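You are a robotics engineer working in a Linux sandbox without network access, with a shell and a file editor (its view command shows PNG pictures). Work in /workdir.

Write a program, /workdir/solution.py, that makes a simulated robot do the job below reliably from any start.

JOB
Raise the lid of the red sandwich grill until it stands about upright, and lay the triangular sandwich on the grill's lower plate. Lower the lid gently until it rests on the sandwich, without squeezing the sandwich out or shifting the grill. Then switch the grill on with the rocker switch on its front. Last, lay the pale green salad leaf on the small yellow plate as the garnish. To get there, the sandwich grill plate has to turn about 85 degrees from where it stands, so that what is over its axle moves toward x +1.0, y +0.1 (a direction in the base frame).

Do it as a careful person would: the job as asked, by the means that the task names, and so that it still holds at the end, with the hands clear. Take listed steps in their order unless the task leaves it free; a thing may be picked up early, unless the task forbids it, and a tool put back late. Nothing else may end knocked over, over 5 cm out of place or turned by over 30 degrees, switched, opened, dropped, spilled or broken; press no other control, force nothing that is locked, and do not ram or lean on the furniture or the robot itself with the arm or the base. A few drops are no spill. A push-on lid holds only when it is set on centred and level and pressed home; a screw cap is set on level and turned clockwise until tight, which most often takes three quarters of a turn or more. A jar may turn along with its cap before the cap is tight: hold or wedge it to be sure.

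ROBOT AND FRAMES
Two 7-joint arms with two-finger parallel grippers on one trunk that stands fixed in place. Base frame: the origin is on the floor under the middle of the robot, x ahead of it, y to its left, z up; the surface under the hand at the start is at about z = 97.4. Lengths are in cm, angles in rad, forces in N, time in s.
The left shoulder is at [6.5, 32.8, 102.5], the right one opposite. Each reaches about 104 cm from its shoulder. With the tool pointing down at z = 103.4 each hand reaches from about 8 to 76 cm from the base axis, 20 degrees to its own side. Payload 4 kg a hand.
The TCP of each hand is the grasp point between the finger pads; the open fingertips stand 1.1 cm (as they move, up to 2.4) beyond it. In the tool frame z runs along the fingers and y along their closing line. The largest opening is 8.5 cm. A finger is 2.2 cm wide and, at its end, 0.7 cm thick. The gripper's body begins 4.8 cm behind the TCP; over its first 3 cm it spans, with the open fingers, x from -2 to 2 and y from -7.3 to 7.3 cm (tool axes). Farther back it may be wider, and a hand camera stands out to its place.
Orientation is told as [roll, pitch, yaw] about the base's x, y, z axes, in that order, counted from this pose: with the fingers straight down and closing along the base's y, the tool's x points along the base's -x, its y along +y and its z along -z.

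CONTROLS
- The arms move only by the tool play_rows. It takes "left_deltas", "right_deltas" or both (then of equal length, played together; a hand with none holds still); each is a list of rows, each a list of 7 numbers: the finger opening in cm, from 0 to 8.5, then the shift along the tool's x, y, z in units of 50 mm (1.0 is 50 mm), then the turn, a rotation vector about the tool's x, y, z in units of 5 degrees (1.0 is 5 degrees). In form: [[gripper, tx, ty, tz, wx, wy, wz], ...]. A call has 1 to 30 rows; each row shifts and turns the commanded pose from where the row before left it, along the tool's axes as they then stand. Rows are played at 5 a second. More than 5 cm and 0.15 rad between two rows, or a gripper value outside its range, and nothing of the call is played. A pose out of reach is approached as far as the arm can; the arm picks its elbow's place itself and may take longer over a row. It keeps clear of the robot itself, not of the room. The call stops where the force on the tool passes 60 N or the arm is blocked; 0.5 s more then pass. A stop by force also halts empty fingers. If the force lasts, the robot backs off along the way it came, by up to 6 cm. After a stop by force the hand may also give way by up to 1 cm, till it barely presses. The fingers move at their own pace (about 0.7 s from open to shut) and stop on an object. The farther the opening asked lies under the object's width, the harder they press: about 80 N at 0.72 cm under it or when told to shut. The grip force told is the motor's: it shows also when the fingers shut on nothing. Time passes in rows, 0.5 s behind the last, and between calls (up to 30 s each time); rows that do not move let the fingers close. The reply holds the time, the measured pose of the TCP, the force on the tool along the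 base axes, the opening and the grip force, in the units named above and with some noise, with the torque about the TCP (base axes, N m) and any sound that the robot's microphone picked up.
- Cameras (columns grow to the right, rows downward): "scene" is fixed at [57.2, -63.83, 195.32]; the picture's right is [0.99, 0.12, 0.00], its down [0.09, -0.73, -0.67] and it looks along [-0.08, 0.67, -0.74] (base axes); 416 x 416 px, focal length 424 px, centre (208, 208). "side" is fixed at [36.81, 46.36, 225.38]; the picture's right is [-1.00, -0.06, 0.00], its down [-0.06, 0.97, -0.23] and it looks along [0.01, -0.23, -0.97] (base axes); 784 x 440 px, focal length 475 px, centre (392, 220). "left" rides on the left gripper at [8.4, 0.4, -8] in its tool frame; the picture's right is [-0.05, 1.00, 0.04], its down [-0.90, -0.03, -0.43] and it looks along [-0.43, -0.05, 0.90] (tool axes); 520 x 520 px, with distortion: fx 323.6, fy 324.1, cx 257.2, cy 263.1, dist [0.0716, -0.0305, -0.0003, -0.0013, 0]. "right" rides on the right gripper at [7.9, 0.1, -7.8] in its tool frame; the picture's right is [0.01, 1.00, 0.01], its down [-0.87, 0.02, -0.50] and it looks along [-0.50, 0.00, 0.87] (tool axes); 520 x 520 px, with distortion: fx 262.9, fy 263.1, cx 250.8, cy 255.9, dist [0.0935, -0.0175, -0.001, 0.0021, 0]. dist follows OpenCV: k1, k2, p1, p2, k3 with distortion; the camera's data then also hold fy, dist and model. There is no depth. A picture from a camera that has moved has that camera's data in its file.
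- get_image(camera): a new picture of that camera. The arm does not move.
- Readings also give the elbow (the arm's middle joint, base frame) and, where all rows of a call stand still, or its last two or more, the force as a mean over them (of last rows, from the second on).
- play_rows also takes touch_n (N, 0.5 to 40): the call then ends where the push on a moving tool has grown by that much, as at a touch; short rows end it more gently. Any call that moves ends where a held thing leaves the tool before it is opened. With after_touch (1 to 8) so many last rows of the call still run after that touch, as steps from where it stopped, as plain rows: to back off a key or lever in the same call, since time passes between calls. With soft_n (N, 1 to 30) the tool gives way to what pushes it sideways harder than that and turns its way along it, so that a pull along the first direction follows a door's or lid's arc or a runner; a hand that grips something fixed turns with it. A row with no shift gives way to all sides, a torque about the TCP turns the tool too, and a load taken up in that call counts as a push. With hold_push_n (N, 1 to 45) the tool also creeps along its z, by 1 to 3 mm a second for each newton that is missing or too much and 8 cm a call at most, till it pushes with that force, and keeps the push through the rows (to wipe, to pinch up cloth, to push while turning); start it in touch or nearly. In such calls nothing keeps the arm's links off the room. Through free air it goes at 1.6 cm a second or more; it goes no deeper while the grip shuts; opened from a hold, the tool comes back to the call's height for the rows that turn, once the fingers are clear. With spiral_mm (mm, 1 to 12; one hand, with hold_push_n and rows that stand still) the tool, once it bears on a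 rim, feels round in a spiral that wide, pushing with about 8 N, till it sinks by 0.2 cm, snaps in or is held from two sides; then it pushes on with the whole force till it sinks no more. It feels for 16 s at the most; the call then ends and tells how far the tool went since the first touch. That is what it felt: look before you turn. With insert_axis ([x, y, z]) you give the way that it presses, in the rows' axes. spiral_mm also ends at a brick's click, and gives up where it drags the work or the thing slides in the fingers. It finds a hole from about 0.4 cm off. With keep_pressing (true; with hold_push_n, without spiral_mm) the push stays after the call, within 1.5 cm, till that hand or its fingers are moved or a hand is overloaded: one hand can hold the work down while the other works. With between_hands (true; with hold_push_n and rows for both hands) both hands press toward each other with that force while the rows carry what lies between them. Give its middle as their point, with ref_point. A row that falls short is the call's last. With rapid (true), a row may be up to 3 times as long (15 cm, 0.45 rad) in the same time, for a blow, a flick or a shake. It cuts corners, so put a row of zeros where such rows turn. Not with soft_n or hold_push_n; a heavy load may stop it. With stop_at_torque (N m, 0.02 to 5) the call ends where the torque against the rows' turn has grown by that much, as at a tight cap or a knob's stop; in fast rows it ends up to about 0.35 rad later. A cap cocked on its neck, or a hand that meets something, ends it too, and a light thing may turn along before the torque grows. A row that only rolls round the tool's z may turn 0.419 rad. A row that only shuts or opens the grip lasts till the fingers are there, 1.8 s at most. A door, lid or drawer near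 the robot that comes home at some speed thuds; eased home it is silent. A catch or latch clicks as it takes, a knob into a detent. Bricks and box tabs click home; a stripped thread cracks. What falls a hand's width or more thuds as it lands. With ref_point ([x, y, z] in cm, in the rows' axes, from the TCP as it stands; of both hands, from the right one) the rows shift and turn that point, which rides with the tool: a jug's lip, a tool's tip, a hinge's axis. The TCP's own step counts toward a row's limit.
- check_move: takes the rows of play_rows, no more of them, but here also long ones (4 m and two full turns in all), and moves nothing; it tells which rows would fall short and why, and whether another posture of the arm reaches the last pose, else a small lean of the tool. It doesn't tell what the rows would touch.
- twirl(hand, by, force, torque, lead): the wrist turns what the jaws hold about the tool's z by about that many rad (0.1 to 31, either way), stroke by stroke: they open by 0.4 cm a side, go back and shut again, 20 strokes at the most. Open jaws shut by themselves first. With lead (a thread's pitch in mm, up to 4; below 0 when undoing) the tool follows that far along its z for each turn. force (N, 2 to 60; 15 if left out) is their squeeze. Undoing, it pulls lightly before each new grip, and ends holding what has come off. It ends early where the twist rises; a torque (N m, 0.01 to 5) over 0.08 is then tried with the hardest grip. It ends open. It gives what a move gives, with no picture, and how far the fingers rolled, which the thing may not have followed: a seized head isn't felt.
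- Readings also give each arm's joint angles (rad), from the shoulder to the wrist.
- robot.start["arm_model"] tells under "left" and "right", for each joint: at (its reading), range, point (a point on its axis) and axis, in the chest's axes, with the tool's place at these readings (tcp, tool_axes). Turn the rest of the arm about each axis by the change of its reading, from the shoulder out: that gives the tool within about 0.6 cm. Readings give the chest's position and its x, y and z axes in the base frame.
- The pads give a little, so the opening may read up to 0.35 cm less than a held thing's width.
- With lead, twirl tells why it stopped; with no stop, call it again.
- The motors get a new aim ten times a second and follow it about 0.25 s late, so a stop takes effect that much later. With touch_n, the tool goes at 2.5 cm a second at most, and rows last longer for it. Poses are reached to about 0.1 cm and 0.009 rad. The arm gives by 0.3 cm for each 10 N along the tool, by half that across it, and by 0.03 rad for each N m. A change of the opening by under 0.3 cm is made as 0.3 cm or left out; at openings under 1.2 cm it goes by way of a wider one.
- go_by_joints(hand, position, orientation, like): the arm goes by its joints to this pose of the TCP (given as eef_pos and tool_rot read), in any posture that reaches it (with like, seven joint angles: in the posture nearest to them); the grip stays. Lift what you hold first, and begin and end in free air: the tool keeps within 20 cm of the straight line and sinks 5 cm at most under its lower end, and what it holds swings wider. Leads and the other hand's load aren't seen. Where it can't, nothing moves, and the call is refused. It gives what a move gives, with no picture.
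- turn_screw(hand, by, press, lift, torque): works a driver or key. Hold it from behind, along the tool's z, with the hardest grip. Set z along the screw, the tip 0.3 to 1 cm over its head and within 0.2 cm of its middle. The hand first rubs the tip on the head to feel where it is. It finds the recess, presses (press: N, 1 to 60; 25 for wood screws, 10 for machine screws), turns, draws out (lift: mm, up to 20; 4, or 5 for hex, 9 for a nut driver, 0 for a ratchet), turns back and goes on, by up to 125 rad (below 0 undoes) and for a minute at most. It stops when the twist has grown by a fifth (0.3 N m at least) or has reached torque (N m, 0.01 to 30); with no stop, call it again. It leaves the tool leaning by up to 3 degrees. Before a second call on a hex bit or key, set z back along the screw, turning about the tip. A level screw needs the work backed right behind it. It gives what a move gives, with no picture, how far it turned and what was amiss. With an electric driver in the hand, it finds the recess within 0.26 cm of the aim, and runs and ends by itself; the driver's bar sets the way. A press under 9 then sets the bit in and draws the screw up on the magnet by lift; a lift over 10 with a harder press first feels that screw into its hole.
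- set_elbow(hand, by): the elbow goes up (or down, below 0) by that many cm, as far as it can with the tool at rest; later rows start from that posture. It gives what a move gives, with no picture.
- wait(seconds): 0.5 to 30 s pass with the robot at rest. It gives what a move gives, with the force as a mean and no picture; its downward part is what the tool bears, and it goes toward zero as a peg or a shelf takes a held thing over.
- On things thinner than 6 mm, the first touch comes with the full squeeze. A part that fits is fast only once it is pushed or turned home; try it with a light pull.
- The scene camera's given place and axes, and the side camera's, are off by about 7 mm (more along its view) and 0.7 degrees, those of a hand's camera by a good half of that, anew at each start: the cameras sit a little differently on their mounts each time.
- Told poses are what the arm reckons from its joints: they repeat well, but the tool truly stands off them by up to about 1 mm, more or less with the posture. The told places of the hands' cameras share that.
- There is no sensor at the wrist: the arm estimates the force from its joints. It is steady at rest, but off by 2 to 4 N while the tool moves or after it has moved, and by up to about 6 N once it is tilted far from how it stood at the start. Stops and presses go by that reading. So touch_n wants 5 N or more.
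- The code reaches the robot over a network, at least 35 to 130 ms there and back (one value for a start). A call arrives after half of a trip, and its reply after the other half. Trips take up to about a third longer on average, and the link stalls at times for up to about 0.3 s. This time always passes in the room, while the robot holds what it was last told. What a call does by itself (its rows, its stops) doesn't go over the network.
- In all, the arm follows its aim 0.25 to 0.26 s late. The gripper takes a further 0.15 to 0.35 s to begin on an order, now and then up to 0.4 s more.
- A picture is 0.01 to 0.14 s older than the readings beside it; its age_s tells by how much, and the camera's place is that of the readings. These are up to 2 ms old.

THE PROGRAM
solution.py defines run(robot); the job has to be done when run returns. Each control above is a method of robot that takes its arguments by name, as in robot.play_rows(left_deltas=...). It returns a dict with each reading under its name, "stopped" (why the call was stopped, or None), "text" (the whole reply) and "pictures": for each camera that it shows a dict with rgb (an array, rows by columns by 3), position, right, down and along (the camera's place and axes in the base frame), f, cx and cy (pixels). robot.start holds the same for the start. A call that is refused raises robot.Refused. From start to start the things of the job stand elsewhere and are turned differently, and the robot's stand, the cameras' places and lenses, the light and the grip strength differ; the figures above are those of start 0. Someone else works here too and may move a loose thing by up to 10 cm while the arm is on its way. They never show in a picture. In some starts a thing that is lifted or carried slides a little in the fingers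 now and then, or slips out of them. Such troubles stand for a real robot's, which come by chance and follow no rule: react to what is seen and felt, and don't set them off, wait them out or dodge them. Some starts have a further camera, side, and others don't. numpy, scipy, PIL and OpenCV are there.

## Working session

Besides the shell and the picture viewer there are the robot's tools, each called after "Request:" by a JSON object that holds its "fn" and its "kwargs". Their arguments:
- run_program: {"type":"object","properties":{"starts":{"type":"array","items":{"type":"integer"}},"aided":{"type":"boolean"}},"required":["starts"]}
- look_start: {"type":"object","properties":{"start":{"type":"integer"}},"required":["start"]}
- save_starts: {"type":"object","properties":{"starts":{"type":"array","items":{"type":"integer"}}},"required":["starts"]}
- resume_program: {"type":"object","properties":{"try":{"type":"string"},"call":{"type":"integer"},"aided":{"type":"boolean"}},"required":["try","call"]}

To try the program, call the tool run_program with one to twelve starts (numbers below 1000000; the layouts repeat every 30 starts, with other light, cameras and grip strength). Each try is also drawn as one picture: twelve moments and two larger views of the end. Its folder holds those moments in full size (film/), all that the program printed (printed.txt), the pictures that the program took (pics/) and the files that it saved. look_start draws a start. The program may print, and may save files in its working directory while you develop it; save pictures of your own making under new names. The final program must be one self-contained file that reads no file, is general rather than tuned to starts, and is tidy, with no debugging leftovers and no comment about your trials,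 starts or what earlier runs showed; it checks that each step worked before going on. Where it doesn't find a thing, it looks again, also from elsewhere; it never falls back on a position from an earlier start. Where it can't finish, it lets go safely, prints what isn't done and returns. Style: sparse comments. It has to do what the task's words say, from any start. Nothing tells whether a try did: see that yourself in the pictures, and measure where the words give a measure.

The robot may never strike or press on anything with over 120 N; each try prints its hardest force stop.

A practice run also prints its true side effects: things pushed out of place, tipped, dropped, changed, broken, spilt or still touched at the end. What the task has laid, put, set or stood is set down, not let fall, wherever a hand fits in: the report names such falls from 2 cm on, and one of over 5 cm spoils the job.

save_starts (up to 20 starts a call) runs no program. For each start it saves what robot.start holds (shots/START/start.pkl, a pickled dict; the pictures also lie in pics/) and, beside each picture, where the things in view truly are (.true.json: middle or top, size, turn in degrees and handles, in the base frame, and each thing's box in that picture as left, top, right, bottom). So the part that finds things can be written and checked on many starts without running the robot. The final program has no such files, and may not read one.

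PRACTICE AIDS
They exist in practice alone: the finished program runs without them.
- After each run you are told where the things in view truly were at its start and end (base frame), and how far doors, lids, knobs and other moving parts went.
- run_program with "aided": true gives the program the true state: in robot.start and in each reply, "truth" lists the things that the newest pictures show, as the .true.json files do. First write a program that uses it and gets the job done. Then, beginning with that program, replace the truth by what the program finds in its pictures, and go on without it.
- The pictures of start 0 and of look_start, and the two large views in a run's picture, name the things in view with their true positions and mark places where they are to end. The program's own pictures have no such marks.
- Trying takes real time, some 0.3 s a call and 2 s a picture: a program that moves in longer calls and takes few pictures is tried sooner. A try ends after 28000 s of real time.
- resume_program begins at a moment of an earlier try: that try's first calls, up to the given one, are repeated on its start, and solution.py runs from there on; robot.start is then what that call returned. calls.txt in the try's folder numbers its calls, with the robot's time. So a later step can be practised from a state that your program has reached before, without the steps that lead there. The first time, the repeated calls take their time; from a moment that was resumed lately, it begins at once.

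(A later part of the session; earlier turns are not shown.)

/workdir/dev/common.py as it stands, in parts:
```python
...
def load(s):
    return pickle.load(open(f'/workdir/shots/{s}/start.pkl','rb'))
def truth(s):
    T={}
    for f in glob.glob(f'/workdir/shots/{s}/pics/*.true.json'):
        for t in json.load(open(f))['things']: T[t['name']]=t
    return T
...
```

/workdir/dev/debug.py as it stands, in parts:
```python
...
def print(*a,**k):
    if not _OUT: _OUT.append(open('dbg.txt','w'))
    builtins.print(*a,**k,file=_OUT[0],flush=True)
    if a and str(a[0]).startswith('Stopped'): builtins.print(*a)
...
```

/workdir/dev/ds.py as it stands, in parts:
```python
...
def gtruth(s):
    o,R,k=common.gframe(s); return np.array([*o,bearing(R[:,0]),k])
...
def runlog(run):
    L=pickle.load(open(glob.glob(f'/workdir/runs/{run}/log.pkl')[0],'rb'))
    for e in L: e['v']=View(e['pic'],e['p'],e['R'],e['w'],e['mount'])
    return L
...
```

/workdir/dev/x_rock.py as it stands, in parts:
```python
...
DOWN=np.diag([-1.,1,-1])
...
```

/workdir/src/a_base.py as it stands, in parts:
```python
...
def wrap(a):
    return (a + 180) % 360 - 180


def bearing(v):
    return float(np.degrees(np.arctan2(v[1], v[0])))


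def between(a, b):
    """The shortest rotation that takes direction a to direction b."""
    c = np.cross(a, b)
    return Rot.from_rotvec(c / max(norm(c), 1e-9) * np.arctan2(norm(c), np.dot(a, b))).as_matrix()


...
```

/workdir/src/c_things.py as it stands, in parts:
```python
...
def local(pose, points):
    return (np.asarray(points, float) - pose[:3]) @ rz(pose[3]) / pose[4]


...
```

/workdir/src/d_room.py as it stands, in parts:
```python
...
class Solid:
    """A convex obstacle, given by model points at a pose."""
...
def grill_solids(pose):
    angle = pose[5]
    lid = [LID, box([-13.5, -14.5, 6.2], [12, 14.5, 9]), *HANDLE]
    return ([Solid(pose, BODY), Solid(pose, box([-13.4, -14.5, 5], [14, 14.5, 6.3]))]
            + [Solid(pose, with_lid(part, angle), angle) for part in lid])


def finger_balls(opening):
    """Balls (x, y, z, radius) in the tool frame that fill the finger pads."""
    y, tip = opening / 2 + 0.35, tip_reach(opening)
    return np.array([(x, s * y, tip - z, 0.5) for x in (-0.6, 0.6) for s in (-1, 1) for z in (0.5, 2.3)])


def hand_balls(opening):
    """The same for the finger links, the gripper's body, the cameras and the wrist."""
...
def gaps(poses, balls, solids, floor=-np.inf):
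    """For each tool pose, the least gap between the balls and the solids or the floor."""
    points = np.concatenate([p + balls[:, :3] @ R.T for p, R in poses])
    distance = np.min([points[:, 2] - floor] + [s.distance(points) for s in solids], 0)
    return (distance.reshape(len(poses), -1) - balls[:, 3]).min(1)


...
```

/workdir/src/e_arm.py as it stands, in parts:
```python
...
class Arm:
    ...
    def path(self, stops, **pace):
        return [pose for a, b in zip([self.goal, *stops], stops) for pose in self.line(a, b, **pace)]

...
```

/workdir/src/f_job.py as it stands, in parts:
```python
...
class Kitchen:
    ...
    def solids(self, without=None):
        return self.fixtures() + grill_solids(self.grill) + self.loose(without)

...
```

```bash
cd /workdir/dev; sed -n 1,30p c1.py; cat > c2.py <<'E'
from ds import *
class Rb:
    start=pickle.load(open('/workdir/shots/24/start.pkl','rb'))
def ori(R): return 't%.0fh%.0fw%.0f'%(np.degrees(np.arccos(-R[2,2])),bearing(R[:,2]),bearing((between(R[:,2],-UP)@R@DOWN)[:,0])%360)
def job(e):
    J=Job(Rb); J.grill,J.site,J.things=e['grill'],e['site'],dict(e['things']); return J
if __name__=='__main__':
  for r in ('011_start24','016_start24'):
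    L=runlog(r)
    for i,e in enumerate(L):
        if e['who'].startswith('pick<garnish') and e['w']>5:
            J=job(e); S=J.solids(LEAF); P=[(e['p'],e['R'])]
            print(r,i,local(J.grill,J.things['leaf'][:3]),J.things['leaf'][3]-J.grill[3],ori(e['R']),[round(float(gaps(P,hand_balls(e['w']),[s])[0]),1) for s in grill_solids(J.grill)],e['truth']['sandwich grill plate']['now'])
        if e['who'].startswith('switch_on'):
            J=job(e); P=[(e['p'],e['R'])]; S=[Solid(J.things['leaf'],LEAF.points)]
            print(r,i,'press',gaps(P,hand_balls(0),S),gaps(P,finger_balls(0),S))
E
python3 c2.py; python3 - <<'E'
import sys; sys.path.insert(0,'/workdir/dev')
from ds import *
o=[]
for s in range(30):
    T=common.truth(s); g=gtruth(s); t=T['endive leaf']; q=local(g,t['centre']); o.append(f"{s}:{q[0]:.0f},{q[1]:.0f},{wrap(2*(t['yaw']-g[3]))/2:.0f}")
print(*o)
E
```

```text
from ds import *
def world(s):
    T=common.truth(s); g=gtruth(s)
    f=lambda n,L:np.r_[T[n]['centre'][:2],g[2],T[n]['yaw'],max(T[n]['size'])/L]
    return g,f('sandwich',14.9),f('endive leaf',12.5),f('used plate',18.4)
if __name__=='__main__':
  g,sw,lf,pl=world(10); G=np.r_[g,12]
  so=[Solid(g,b) for b in NEIGHBOURS]+grill_solids(G)
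  tipc=box([-1.1,-.7,2.4],[1.1,.7,2.4])
  for spin in (0,45,90,135,180,225,270,315):
    print('spin',spin)
    for head in (0,15,30,45,60):
      out=[]
      for tilt in (30,35,40,45,50,55,60):
        R=aim(g[3]+head,tilt,spin); c=tipc@R.T; lead=c[(c@rz(g[3])[:,0]).argmax()]
        p=placed(g,ROCKER+[-.2,0,-.8])-lead
        out.append(clearance([(p,R)],0,so,g[2]+1,False))
      print('  ',head,np.array(out))
011_start24 15 press [2.] [-0.31]
011_start24 16 press [1.95] [-0.28]
011_start24 19 [-19.9   -8.59   0.  ] 194.7010408639881 t31h88w280 [2.3, 1.0, 0.6, -0.5, -0.3, -0.3, -0.4, 12.5, 14.2] 13.1
016_start24 15 press [2.18] [0.18]
016_start24 16 press [2.1] [0.13]
016_start24 19 [-16.76  -4.99   0.  ] 195.90655143048608 t42h-65w275 [3.3, 2.0, 1.5, 0.6, 6.9, 5.2, -1.5, 0.5, 0.7] 14.7
016_start24 26 [-16.4   -4.73   0.  ] 180.53462449073024 t19h-94w264 [2.1, 1.0, -2.4, -2.5, 1.4, 0.1, -3.1, 0.5, 1.4] 12.7
016_start24 33 [-16.33  -5.6    0.  ] 147.11164320424066 t30h51w231 [1.9, 0.6, 0.5, -0.7, -1.7, -2.2, -2.1, 9.6, 10.9] 12.0
0:-30,-11,42 1:-22,-4,56 2:-31,1,-83 3:-32,-17,-86 4:-31,-13,-84 5:-26,-10,67 6:-35,-13,-60 7:-25,1,-70 8:-23,-12,75 9:-35,-9,-60 10:-31,-8,30 11:-35,-13,-0 12:-30,-1,-30 13:-30,-11,-86 14:-32,4,-56 15:-38,-9,-23 16:-28,-8,-38 17:-23,-4,23 18:-33,-4,87 19:-23,-13,-48 20:-29,-7,27 21:-29,-9,40 22:-33,-5,69 23:-28,-10,57 24:-21,-8,20 25:-35,6,63 26:-27,-4,-83 27:-30,-15,-47 28:-31,-2,32 29:-27,-5,42
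```

```bash
cd /workdir; wc -l src/*.py; cat src/a_base.py src/b_view.py src/c_things.py
```

```text
   82 src/a_base.py
  175 src/b_view.py
  168 src/c_things.py
   67 src/d_room.py
  110 src/e_arm.py
  578 src/f_job.py
 1180 total
"""Toast a sandwich in the red grill and lay the salad leaf on the yellow plate.

Lengths are in cm, angles in degrees. Things are found by fitting their outlines
in the hand cameras' pictures, and are looked at again right before each use.
"""
import collections
import itertools

import cv2
import numpy as np
from scipy.optimize import least_squares, minimize
from scipy.spatial import ConvexHull
from scipy.spatial.transform import Rotation as Rot

UP = np.array([0.0, 0.0, 1.0])
DOWN = np.diag([-1.0, 1.0, -1.0])
OPEN = 8.5


class Failed(Exception):
    """A step of the job did not work."""


# ---------------------------------------------------------------- geometry

def rx(a):
    return Rot.from_euler('x', a, degrees=True).as_matrix()


def ry(a):
    return Rot.from_euler('y', a, degrees=True).as_matrix()


def rz(a):
    return Rot.from_euler('z', a, degrees=True).as_matrix()


def norm(v):
    return float(np.linalg.norm(v))


def wrap(a):
    return (a + 180) % 360 - 180


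def bearing(v):
    return float(np.degrees(np.arctan2(v[1], v[0])))


def between(a, b):
    """The shortest rotation that takes direction a to direction b."""
    c = np.cross(a, b)
    return Rot.from_rotvec(c / max(norm(c), 1e-9) * np.arctan2(norm(c), np.dot(a, b))).as_matrix()


def aim(heading, tilt, spin):
    """Tool axes with the fingers tilted from straight down toward a heading; spin 180 has the camera on top."""
    return rz(heading) @ ry(-tilt) @ rz(spin) @ DOWN


def box(lo, hi):
    return np.array(list(itertools.product(*zip(lo, hi))), float)


def ring(n):
    a = np.arange(n) * 2 * np.pi / n
    return np.c_[np.cos(a), np.sin(a), np.zeros(n)]


BALL = np.vstack([ring(16) * np.cos(e) + UP * np.sin(e) for e in np.radians(np.arange(-67.5, 68, 22.5))] + [UP, -UP])


def swept(centres, radius):
    return (np.array(centres, float)[:, None] + BALL * radius).reshape(-1, 3)


def rounded_box(lo, hi, radius):
    corners = box(np.add(lo, radius), np.subtract(hi, radius))
    sides = box([-1] * 3, [1] * 3)
    return np.vstack([c + BALL[(BALL * s > -1e-6).all(1)] * radius for c, s in zip(corners, sides)])


# ---------------------------------------------------------------- pictures

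MOUNT_SIGMA = np.array([0.25, 0.25, 0.5, 0.004, 0.004, 0.004])


def tip_reach(opening):
    """How far the fingertips stand beyond the TCP."""
    return float(np.interp(opening, [0, 2, 4, 5.5, 7, 8.5], [2.4, 2.36, 2.18, 1.93, 1.58, 1.1]))


def gripper_parts(opening):
    half, tip = opening / 2, tip_reach(opening)
    parts = [np.vstack([box([-2, -3, -8], [2, 3, -6.3]), box([-3.8, -3, -9], [3.8, 3, -7.5])])]
    for side in ([1, 1, 1], [1, -1, 1]):
        pad = box([-1.1, half, tip - 3.8], [1.1, half + 0.9, tip])
        joint = box([-1.9, half + 0.4, tip - 5.4], [1.9, half + 2.9, tip - 3.7])
        root = box([-2, 1, -9], [2, 7.3, -6.5])
        parts += [np.vstack([pad, box([-0.8, half, tip - 4], [0.8, half + 2, tip - 3])]) * side,
                  np.vstack([joint, root]) * side]
    return parts


class View:
    """A hand camera's picture. `mount` is that camera's shared, estimated offset from its given place."""

    def __init__(self, picture, p, R, opening, mount):
        self.rgb = np.asarray(picture['rgb'], np.float32)
        self.focal = np.array([picture['f'], picture.get('fy', picture['f'])], float)
        self.centre = np.array([picture['cx'], picture['cy']], float) - 0.5
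        self.dist = np.array(picture.get('dist', np.zeros(5)), float)
        self.place = np.array(picture['position'], float)
        self.axes = np.array([picture['right'], picture['down'], picture['along']], float).T
        self.mount = mount
        self.gripper = [p + part @ R.T for part in gripper_parts(opening)]

    def free(self):
        mask = ~self.cover(self.gripper, 12 if self.mount.any() else 24)
        mask[:3] = mask[-3:] = mask[:, :3] = mask[:, -3:] = False
        return mask

    def frame(self, mount=None):
        mount = self.mount if mount is None else mount
        return self.place + self.axes @ mount[:3], self.axes @ Rot.from_rotvec(mount[3:]).as_matrix()

    def flat(self, points, mount=None):
        eye, axes = self.frame(mount)
        q = (np.atleast_2d(points) - eye) @ axes
        return q[:, :2] / np.maximum(q[:, 2:], 0.5)

    def pixels(self, points, mount=None):
        x, y = self.flat(points, mount).T
        k1, k2, p1, p2, k3 = self.dist
        r = x * x + y * y
        fade = np.minimum(1, 2.2 / np.maximum(r, 1e-9))
        gain = np.polyval([k3, k2, k1, 1], r * fade)
        u = x * gain + fade * (2 * p1 * x * y + p2 * (r + 2 * x * x))
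        v = y * gain + fade * (2 * p2 * x * y + p1 * (r + 2 * y * y))
        return np.c_[u, v] * self.focal + self.centre

    def rays(self, uv):
        flat = cv2.undistortPoints(((np.atleast_2d(uv) - self.centre) / self.focal)[:, None], np.eye(3), self.dist)
        d = np.c_[flat[:, 0], np.ones(len(flat))] @ self.frame()[1].T
        return d / np.linalg.norm(d, axis=1, keepdims=True)

    def cover(self, parts, grow=0):
        """The pixels that these convex point sets cover."""
        mask = np.zeros(self.rgb.shape[:2], np.uint8)
        for part in parts:
            i, j, w = self.outline(part, 25)
            uv = self.pixels(part[i] + (part[j] - part[i]) * w)
            cv2.fillPoly(mask, [np.round(uv).astype(np.int32)], 1)
        if grow:
            mask = cv2.dilate(mask, disc(grow))
        return mask > 0

    def outline(self, part, spacing):
        """Samples along a convex point set's silhouette, each as two indices and a weight."""
        flat = self.flat(part) * self.focal
        i = cv2.convexHull(flat.astype(np.float32), returnPoints=False)[:, 0]
        j = np.roll(i, -1)
        counts = np.clip(np.ceil(np.linalg.norm(flat[j] - flat[i], axis=1) / spacing), 1, 60).astype(int)
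        w = np.concatenate([np.arange(n) / n for n in counts])
        return np.repeat(i, counts), np.repeat(j, counts), w[:, None]

    def redness(self):
        r, g, b = np.moveaxis(self.rgb, 2, 0)
        return np.maximum(r - 1.25 * np.maximum(g, b), 0)

    def brightness(self):
        return 110 * np.log1p(self.rgb[..., :2].max(2) / 50)

    def paleness(self):
        return np.maximum(self.rgb @ np.float32([-0.72, 1, 0.5]), 0)

    def yellowness(self):
        return np.maximum(self.rgb[..., :2].min(2) - self.rgb[..., 2], 0)


def disc(radius):
    return cv2.getStructuringElement(cv2.MORPH_ELLIPSE, (2 * radius + 1,) * 2)


def sample(image, uv):
    uv = np.asarray(uv, np.float32)
    grid = uv if uv.ndim == 3 else uv[:, None]
    values = cv2.remap(np.asarray(image, np.float32), grid[..., 0], grid[..., 1], cv2.INTER_LINEAR)
    return values if uv.ndim == 3 else values[:, 0]


def silhouette_edges(view, image, part, hidden, reach):
    """Where the image falls off, going outward across the part's expected silhouette."""
    i, j, w = view.outline(part, 1)
    uv = view.pixels(part[i] + (part[j] - part[i]) * w)
    run = np.cumsum(np.linalg.norm(uv - np.roll(uv, 1, 0), axis=1))
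    tangent = np.roll(uv, -2, 0) - np.roll(uv, 2, 0)
    pick = np.unique((run // 5).astype(int), return_index=True)[1]
    i, j, w, uv, tangent = i[pick], j[pick], w[pick], uv[pick], tangent[pick]
    normal = tangent[:, ::-1] * [1, -1] / np.maximum(np.linalg.norm(tangent, axis=1, keepdims=True), 1e-9)
    normal *= np.sign(np.sum(normal * (uv - uv.mean(0))))
    steps = np.arange(-reach - 3, reach + 4)
    line = uv[:, None] + normal[:, None] * steps[:, None]
    seen = sample(~hidden, line) > 0.99
    profile = cv2.GaussianBlur(sample(image, line), (5, 1), 0.9)
    inner, outer = profile[:, :-4], profile[:, 4:]
    fall = (profile[:, 1:-3] - profile[:, 3:-1]) * (seen[:, :-4] & seen[:, 4:])
    merit = fall * np.clip(1 - outer / np.maximum(inner, 1), 0, 1) * (1 - 0.4 * (steps[2:-2] / (reach + 1)) ** 2)
    at = merit[:, 1:-1].argmax(1) + 1
    n = np.arange(len(at))
    a, b, c = fall[n, at - 1], fall[n, at], fall[n, at + 1]
    shift = steps[at + 2] + np.clip(0.5 * (c - a) / np.maximum(2 * b - a - c, 1e-6), -1, 1)
    visible = seen[:, reach + 1] & seen[:, reach + 5]
    good = visible & (b > 9) & (outer[n, at] < 0.75 * inner[n, at])
    return (i[good], j[good], w[good], (uv + normal * shift[:, None])[good], normal[good]), visible


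def fit_outline(views, feature, shape, guess, sigma, reaches=(16, 8, 4), calibrate=False):
    """Fits shape(x) -> (convex parts, things in front) to the views.

    Returns x, the share of the visible outline that matches, and the share that is visible.
    With `calibrate`, the views' shared camera mount is estimated along with it.
    """
    guess, sigma = np.array(guess, float), np.array(sigma, float)
    images = [feature(v) for v in views]
    n = len(guess)
    z = np.r_[np.zeros(n), views[0].mount / MOUNT_SIGMA] if calibrate else np.zeros(n)

    def errors(z, edges):
        parts = shape(guess + sigma * z[:n])[0]
        mount = z[n:] * MOUNT_SIGMA if calibrate else None
        return np.concatenate([
            np.sum((view.pixels(parts[m][i] * (1 - w) + parts[m][j] * w, mount) - uv) * normal, axis=1)
            for view, m, (i, j, w, uv, normal) in edges])

    def cost(z, edges, width):
        e = errors(z, edges)
        return np.r_[0.5 * np.sign(e) * width * np.sqrt(np.log1p((e / width) ** 2)), z]

    for reach in reaches:
        parts, screens = shape(guess + sigma * z[:n])
        edges, visible = [], []
        for view, image in zip(views, images):
            screened = view.cover(screens, 2 + reach // 2) | ~view.free()
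            for m, part in enumerate(parts):
                found, seen = silhouette_edges(view, image, part, screened | view.cover(parts[:m] + parts[m + 1:], 1), reach)
                edges.append((view, m, found))
                visible.extend(seen)
        if sum(len(e[2][0]) for e in edges) < 12:
            return guess, 0.0, 0.0
        z = least_squares(cost, z, args=(edges, reach / 4), max_nfev=12).x
    match = np.sum(1 / (1 + (errors(z, edges) / 2.5) ** 4)) / max(sum(visible), 1)
    if calibrate and match > 0.5:
        views[0].mount[:] = z[n:] * MOUNT_SIGMA
    return guess + sigma * z[:n], float(match), float(np.mean(visible))


# ---------------------------------------------------------------- the things

def placed(pose, points):
    """Model points at a pose (x, y, z of the foot, yaw, size)."""
    return pose[:3] + np.asarray(points, float) @ rz(pose[3]).T * pose[4]


def local(pose, points):
    return (np.asarray(points, float) - pose[:3]) @ rz(pose[3]) / pose[4]


def prism(plan, lo, hi):
    return np.vstack([plan + UP * lo, plan + UP * hi])


# The grill's own frame: origin under its middle, x toward the hinge. Its pose ends with the lid's angle.
HINGE = np.array([12.55, 0, 7.6])
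BAR = np.array([-19.58, 0, 9.1])
BAR_WIDTH = 2.3
BAR_ANGLE = bearing([HINGE[0] - BAR[0], BAR[2] - HINGE[2]])
HOT_PLATE = np.array([-3, 0, 6.3])
ROCKER = np.array([-14.5, -11.75, 3.0])
LAMP = np.array([-14.1, -9.3, 3.0])
LID_STOP = 100
LID = rounded_box([-13.95, -16, 7.95], [10.27, 16, 12.82], 2.1)
BODY = rounded_box([-14.05, -16.05, 0.97], [11, 16.05, 5.15], np.array([1.72, 1.72, 2.07]))
HANDLE_LINE = BAR + [[5.5, -11.2, 0], [1.2, -11.2, 0], [0, -9.8, 0], [0, 9.8, 0], [1.2, 11.2, 0], [5.5, 11.2, 0]]
HANDLE = [swept(HANDLE_LINE[i:i + 2], 1.25) for i in range(5)]


def with_lid(points, angle):
    return HINGE + (np.asarray(points, float) - HINGE) @ ry(angle).T


def lid_parts(pose):
    return [placed(pose, with_lid(part, pose[5])) for part in (LID, *HANDLE)]


def grill_shape(pose):
    """The grill's red parts, and the black ones that hide some of their outline. The open lid shows no red."""
    if pose[5] > 45:
        return [placed(pose, BODY)], [placed(pose, box([6, -16, 4], [14, 16, 8]))]
    lid, *handle = lid_parts(pose)
    return [lid, placed(pose, BODY)], handle


def red_pixels(view):
    r, g, b = np.moveaxis(cv2.GaussianBlur(view.rgb, (0, 0), 1.5), 2, 0)
    return (r > 55) & (r > 1.8 * np.maximum(g, b)) & (np.abs(g - b) < 0.27 * r) & view.free()


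def lid_is_down(view, pose):
    top = view.cover([placed(pose, box([-11, -13, 12.8], [7, 13, 12.8]))]) & view.free()
    return red_pixels(view)[top].sum() > 0.35 * top.sum()


def red_blob(view):
    """The largest patch of saturated red, as a mask."""
    red = cv2.morphologyEx(red_pixels(view).astype(np.uint8), cv2.MORPH_OPEN, disc(3))
    count, labels = cv2.connectedComponents(cv2.morphologyEx(red, cv2.MORPH_CLOSE, disc(4)))
    weight = np.bincount(labels.ravel(), view.redness().ravel() ** 2, count)
    weight[0] = 0
    blob = labels == weight.argmax()
    return blob if weight.any() and blob.sum() > 2500 else None


def rough_grill(views):
    """A first pose for the shut grill, from the red patches in views from different places."""
    seen = [(v, b) for v, b in ((v, red_blob(v)) for v in views) if b is not None]
    if len(seen) < 2:
        return None
    rays = [v.rays(np.argwhere(b).mean(0)[::-1])[0] for v, b in seen]
    across = [np.eye(3) - np.outer(d, d) for d in rays]
    middle = np.linalg.lstsq(sum(across), sum(a @ v.place for a, (v, _) in zip(across, seen)), rcond=None)[0]
    gains = [((b * 2.0 - 1) * v.free())[::4, ::4] for v, b in seen]
    block = box(LID.min(0) + 0.6, LID.max(0) - 0.6)

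    def loss(pose):
        total = 0
        for (view, _), gain in zip(seen, gains):
            hull = cv2.convexHull(np.round(view.pixels(placed(pose, block)) * 4).astype(np.int32))
            total -= np.sum(gain * cv2.fillConvexPoly(np.zeros(gain.shape, np.uint8), hull, 255, cv2.LINE_AA, 4))
        return total

    first = np.r_[middle + [2, 0, -11], 0, 0.95]
    simplex = np.vstack([first, first + np.diag([3, 3, 3, 10, 0.08])])
    return np.r_[minimize(loss, first, method='Nelder-Mead', options={'initial_simplex': simplex, 'maxfev': 350}).x, 0]


# A loose thing: its convex model, the picture feature it stands out in, the height of its outline,
# the turns to try, and the share of its outline that has to match.
Kind = collections.namedtuple('Kind', 'name points feature level turns match', defaults=[0.65])


def leaf_points():
    y = np.array([-5.85, -3.5, -1, 1.5, 3.5, 5, 6.7])
    half = np.array([1.33, 1.93, 2.35, 2.38, 1.97, 1.41, 0.05])
    z = np.interp(y, [-6, 0, 6], [0.55, 1.6, 0.6])
    return np.vstack([np.c_[half, y, z], np.c_[-half, y, z], [[0, -4, 0.3], [0, 3, 0.3]]])


def sandwich_points():
    corners = [(-6.95, -3.27, 0.63), (6.95, -3.27, 0.63), (0, 2.03, 1.9)]
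    return prism(np.vstack([[x, y, 0] + ring(24) * r for x, y, r in corners]), 0.15, 4.55)


SANDWICH = Kind('sandwich', sandwich_points(), View.brightness, 3.2, range(0, 360, 12))
LEAF = Kind('leaf', leaf_points(), View.brightness, 1.1, range(0, 360, 12))
LEAF_ON_PLATE = LEAF._replace(feature=View.paleness, match=0.78)
PLATE = Kind('plate', prism(ring(72) * 9.2, 1.5, 1.7), View.yellowness, 1.7, [0])
SANDWICH_WIDTH, LEAF_WIDTH, PLATE_FLOOR = 7.75, 4.7, 0.75
CELL = 0.35


def candidates(view, kind, centre, span, size, hidden, allowed):
    """Likely poses of a thing on the level surface round `centre`, best first."""
    axis = np.arange(-span, span + CELL, CELL)
    grid = np.stack(np.meshgrid(axis, axis, [kind.level * size], indexing='ij'), -1)[:, :, 0] + centre
    uv = view.pixels(grid.reshape(-1, 3)).reshape(len(axis), len(axis), 2)
    valid = sample(view.free() & ~hidden, uv) > 0.99
    top = sample(cv2.GaussianBlur(kind.feature(view), (0, 0), 1), uv) * valid
    width = np.ptp(kind.points[:, :2], axis=0).min() * size
    ground = cv2.morphologyEx(np.where(valid, top, 255).astype(np.float32), cv2.MORPH_OPEN,
                              np.ones((int(1.5 * width / CELL) | 1,) * 2, np.uint8))
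    signed = (np.clip((top - ground - 35) / 20, -1, 1) * valid).astype(np.float32)
    half = int(np.linalg.norm(kind.points[:, :2], axis=1).max() * size / CELL) + 8
    scores = []
    for turn in kind.turns:
        plan = (kind.points @ rz(turn).T * size)[:, 1::-1] / CELL + half
        body = cv2.fillConvexPoly(np.zeros((2 * half + 1,) * 2, np.uint8), cv2.convexHull(np.round(plan).astype(np.int32)), 1)
        inside, rim = cv2.erode(body, disc(1)), cv2.dilate(body, disc(6)) - cv2.dilate(body, disc(1))
        kernel = (inside / inside.sum() - rim / rim.sum()).astype(np.float32) / 2
        scores.append(cv2.filter2D(signed, -1, kernel, borderType=cv2.BORDER_CONSTANT))
    best, turns = np.max(scores, 0) * allowed(grid), np.argmax(scores, 0)
    for _ in range(7 if kind is LEAF_ON_PLATE else 4):
        i, j = np.unravel_index(best.argmax(), best.shape)
        if best[i, j] < 0.35:
            return
        yield np.r_[grid[i, j, :2], centre[2], kind.turns[turns[i, j]], size]
        cv2.circle(best, (int(j), int(i)), int(width / CELL), -1, -1)


def green_tipped(view, pose):
    uv = view.pixels(placed(pose, [[x, y, 0.8] for x in (-0.6, 0, 0.6) for y in (3.5, 4.3, 5)]))
    seen = sample(view.free(), uv) > 0.99
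    r, g, b = (sample(view.rgb[..., c], uv)[seen].sum() for c in range(3))
    return not seen.any() or (g > 0.72 * r and g >= b)


def spot(view, kind, centre, span, size, screens, allowed, expected):
    """The thing's best pose in one view, among those that `allowed` accepts, or None."""
    def shape(pose):
        return [placed(pose, kind.points)], screens

    guesses = list(candidates(view, kind, centre, span, size, view.cover(screens, 3), allowed))
    if expected is not None and allowed(expected[:3]):
        guesses.append(np.r_[expected[:2], centre[2], expected[3], size])
    is_leaf = kind.name == LEAF.name
    best, best_score = None, 0.3 if kind is PLATE else 0.5
    for guess, flip in itertools.product(guesses, (0, 180) if is_leaf else (0,)):
        pose, match, visible = fit_outline([view], kind.feature, shape, guess + [0, 0, 0, flip, 0],
                                           [1.5, 1.5, 0.01, 12, 0.05], (14, 7, 4))
        likely = match > kind.match and abs(pose[4] / size - 1) < 0.13 and (not is_leaf or green_tipped(view, pose))
        if likely and match * visible > best_score:
            best, best_score = pose, match * visible
    return best
```

```bash
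cd /workdir; cat src/d_room.py src/e_arm.py
```

```text
# ---------------------------------------------------------------- clearance

class Solid:
    """A convex obstacle, given by model points at a pose."""

    def __init__(self, pose, points, tilt=0):
        self.normals = BALL @ (rz(pose[3]) @ ry(tilt)).T
        self.offsets = (placed(pose, points) @ self.normals.T).max(0)

    def distance(self, points):
        return (points @ self.normals.T - self.offsets).max(1)


# What stands round the grill, in the grill's frame.
COUNTER_EDGE = -40
OVEN = box([-11.5, 29.8, 0], [22, 80, 26.8])
COOKER = prism(ring(16) * 13 + [-0.3, -40.6, 0], 0, 26.5)
NEIGHBOURS = [
    OVEN, COOKER,
    box([-14.7, 31.5, 2], [-11, 36.5, 23]),      # oven dials
    box([-16, 40, 20], [-11, 80, 26]),           # oven handle
    box([-3.5, -30, 14], [3, -24.4, 18.5]),      # cooker handle
    box([-14.8, -43, 3], [-12, -38, 8]),         # cooker dial
    box([-38, -70, 0], [-18, -43, 9.5]),         # cups
    box([-38, 50, 0], [-14, 75, 5.5]),           # bread
    box([-5.5, -90, 50], [25, 24, 120]),         # wall cupboard
    box([-10.5, -90, 57], [25, 24, 120]),        # its handles
    box([23, -90, 0], [40, 90, 120]),            # wall
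]


def grill_solids(pose):
    angle = pose[5]
    lid = [LID, box([-13.5, -14.5, 6.2], [12, 14.5, 9]), *HANDLE]
    return ([Solid(pose, BODY), Solid(pose, box([-13.4, -14.5, 5], [14, 14.5, 6.3]))]
            + [Solid(pose, with_lid(part, angle), angle) for part in lid])


def finger_balls(opening):
    """Balls (x, y, z, radius) in the tool frame that fill the finger pads."""
    y, tip = opening / 2 + 0.35, tip_reach(opening)
    return np.array([(x, s * y, tip - z, 0.5) for x in (-0.6, 0.6) for s in (-1, 1) for z in (0.5, 2.3)])


def hand_balls(opening):
    """The same for the finger links, the gripper's body, the cameras and the wrist."""
    half, tip = opening / 2, tip_reach(opening)
    balls = [(0, 0, -9.6, 3.9), (0, 0, -13, 4), (0, 0, -18, 4.4), (0, 0, -24, 4.8), (0, 0, -31, 6),
             (8.9, 0, -9.2, 2.9), (5.5, 0, -11.5, 1.6), (6.3, 0, -15.7, 2.3)]
    for s in (-1, 1):
        balls += [(0, s * (half + 1.7), tip - 4.6, 1.7), (0, s * 4.3, -9.3, 2), (6.3, s * 3.6, -15.7, 2.3),
                  (-4.6, s * 0.8, -8.7, 2.3)] + [(x, s * (4.9 + half / 5), -6.6, 1.6) for x in (-0.8, 0.8)]
    return np.array(balls)


def gaps(poses, balls, solids, floor=-np.inf):
    """For each tool pose, the least gap between the balls and the solids or the floor."""
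    points = np.concatenate([p + balls[:, :3] @ R.T for p, R in poses])
    distance = np.min([points[:, 2] - floor] + [s.distance(points) for s in solids], 0)
    return (distance.reshape(len(poses), -1) - balls[:, 3]).min(1)


def tightness(gap):
    """A cost that is 0 from 3 cm of room on and rises ever faster below."""
    return np.maximum(3 - gap, 0) ** 2 / 3


# ---------------------------------------------------------------- the arms

UPPER_ARM, FOREARM, HAND_LENGTH = 42.1, 31.4, 31.0
EASY_POSTURE = [0.0, 0.0, 0.0, 1.6, 0.0, 1.2, 0.0]


class Arm:
    """One arm. A pose is (position, tool axes); `goal` is the commanded pose, from which rows count."""

    def __init__(self, robot, hand):
        self.robot, self.hand = robot, hand
        self.side = 1 if hand == 'left' else -1
        self.shoulder = np.array([6.5, 32.8 * self.side, 102.5])
        self.opening = OPEN
        self.mount = np.zeros(6)
        self.read(robot.start)
        self.goal = self.p, self.R
        picture = robot.start['pictures'][hand]
        self.eye = (np.array(picture['position']) - self.p) @ self.R
        self.gaze = np.array(picture['along']) @ self.R

    def read(self, reply):
        self.text, self.stopped = reply['text'], reply['stopped']
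        self.p = np.array(reply[self.hand + '_eef_pos'])
        self.R = Rot.from_euler('xyz', reply[self.hand + '_tool_rot']).as_matrix() @ DOWN
        self.force = np.array(reply[self.hand + '_force'])
        self.width = reply[self.hand + '_width']
        self.squeeze = reply[self.hand + '_gripper_force']
        self.joints = np.array(reply[self.hand + '_joint angles'])

    def twist(self, p, R):
        """The tool's turn about its own axis, counted so that it never wraps inside the wrist's range."""
        heading = bearing(p - self.shoulder)
        return heading + (bearing((between(R[:, 2], -UP) @ R @ DOWN)[:, 0]) - heading) % 360

    def strain(self, p, R, straight_wrist=False):
        """0 for an easy pose; about 1 where the arm comes to one of its limits or to the trunk."""
        wrist = p - HAND_LENGTH * R[:, 2] - self.shoulder
        reach = norm(wrist)
        lift = np.arccos(np.clip((UPPER_ARM ** 2 + reach ** 2 - FOREARM ** 2) / (2 * UPPER_ARM * reach), -1, 1))
        elbow = rz(bearing(wrist)) @ ry(-np.degrees(np.arcsin(wrist[2] / reach) + lift))[:, 0] * UPPER_ARM
        across = np.cross(R[:, 2], wrist - elbow)
        bend = bearing([(wrist - elbow) @ R[:, 2], norm(across)])
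        roll = max(abs(bearing([across @ R[:, 1], across @ R[:, 0]])), abs(self.twist(p, R) - bearing(p - self.shoulder) - 180))
        limits = [0, (reach - 67) / 4, (38 - reach) / 10, (bend - 100) / 15, (26 - norm((wrist + self.shoulder)[:2])) / 12]
        return max(limits + ([] if straight_wrist else [(35 - bend) / 30, (roll - 110) / 45]))

    def line(self, start, end, step=4.0, turn=7.5):
        """Poses from after `start` up to `end`, at most `step` cm and `turn` degrees apart."""
        (p0, R0), (p1, R1) = start, end
        swing = Rot.from_matrix(between(R0[:, 2], R1[:, 2])).as_rotvec()
        t0, t1 = self.twist(p0, R0), self.twist(p1, R1)
        count = int(max(norm(p1 - p0) / step, (abs(t1 - t0) + 1.2 * np.degrees(norm(swing))) / turn)) + 1
        return [(p0 + (p1 - p0) * s, between(-UP, Rot.from_rotvec(swing * s).apply(R0[:, 2])) @ rz(t0 + (t1 - t0) * s) @ DOWN)
                for s in np.arange(1, count + 1) / count]

    def path(self, stops, **pace):
        return [pose for a, b in zip([self.goal, *stops], stops) for pose in self.line(a, b, **pace)]

    def rows(self, poses, openings=None):
        openings = [self.opening] * len(poses) if openings is None else openings
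        return [[float(opening), *((p1 - p0) @ R0 / 5).tolist(), *(Rot.from_matrix(R0.T @ R1).as_rotvec(degrees=True) / 5).tolist()]
                for (p0, R0), (p1, R1), opening in zip([self.goal, *poses], poses, openings)]

    def play(self, poses, openings=None, **options):
        """Plays one row a pose; tells whether the last one was reached."""
        rows = self.rows(poses, openings)
        self.opening = rows[-1][0]
        for i in range(0, len(rows), 30):
            self.read(self.robot.play_rows(**{self.hand + '_deltas': rows[i:i + 30]}, **options))
            if self.stopped or 'out of reach' in self.text or norm(self.p - poses[:i + 30][-1][0]) > 2:
                self.goal = self.p, self.R
                return False
        self.goal = poses[-1]
        return True

    def go(self, *stops, step=4.0, turn=7.5, **options):
        return self.play(self.path(stops, step=step, turn=turn), **options)

    def settle(self, pose):
        """In free air: takes out what is left between the measured pose and this one."""
        self.goal = self.p, self.R
        return self.go(pose, step=2)

    def grip(self, opening):
        for _ in range(3):
            if self.play([self.goal], [opening]):
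                return

    def swing_to(self, pose):
        p, R = pose
        try:
            self.read(self.robot.go_by_joints(hand=self.hand, position=p.tolist(), like=EASY_POSTURE,
                                              orientation=Rot.from_matrix(R @ DOWN).as_euler('xyz').tolist()))
        except self.robot.Refused:
            return False
        self.goal = self.p, self.R
        return norm(self.p - p) < 2

    def viewpoint(self, eye, target, twist):
        """The tool pose that has the camera at `eye`, looking at `target`."""
        R = rz(twist) @ DOWN
        R = between(R @ self.gaze, np.subtract(target, eye)) @ R
        return np.array(eye, float) - R @ self.eye, R

    def view(self):
        reply = self.robot.get_image(camera=self.hand)
        return View(reply['pictures'][self.hand], self.p, self.R, self.width, self.mount)
```

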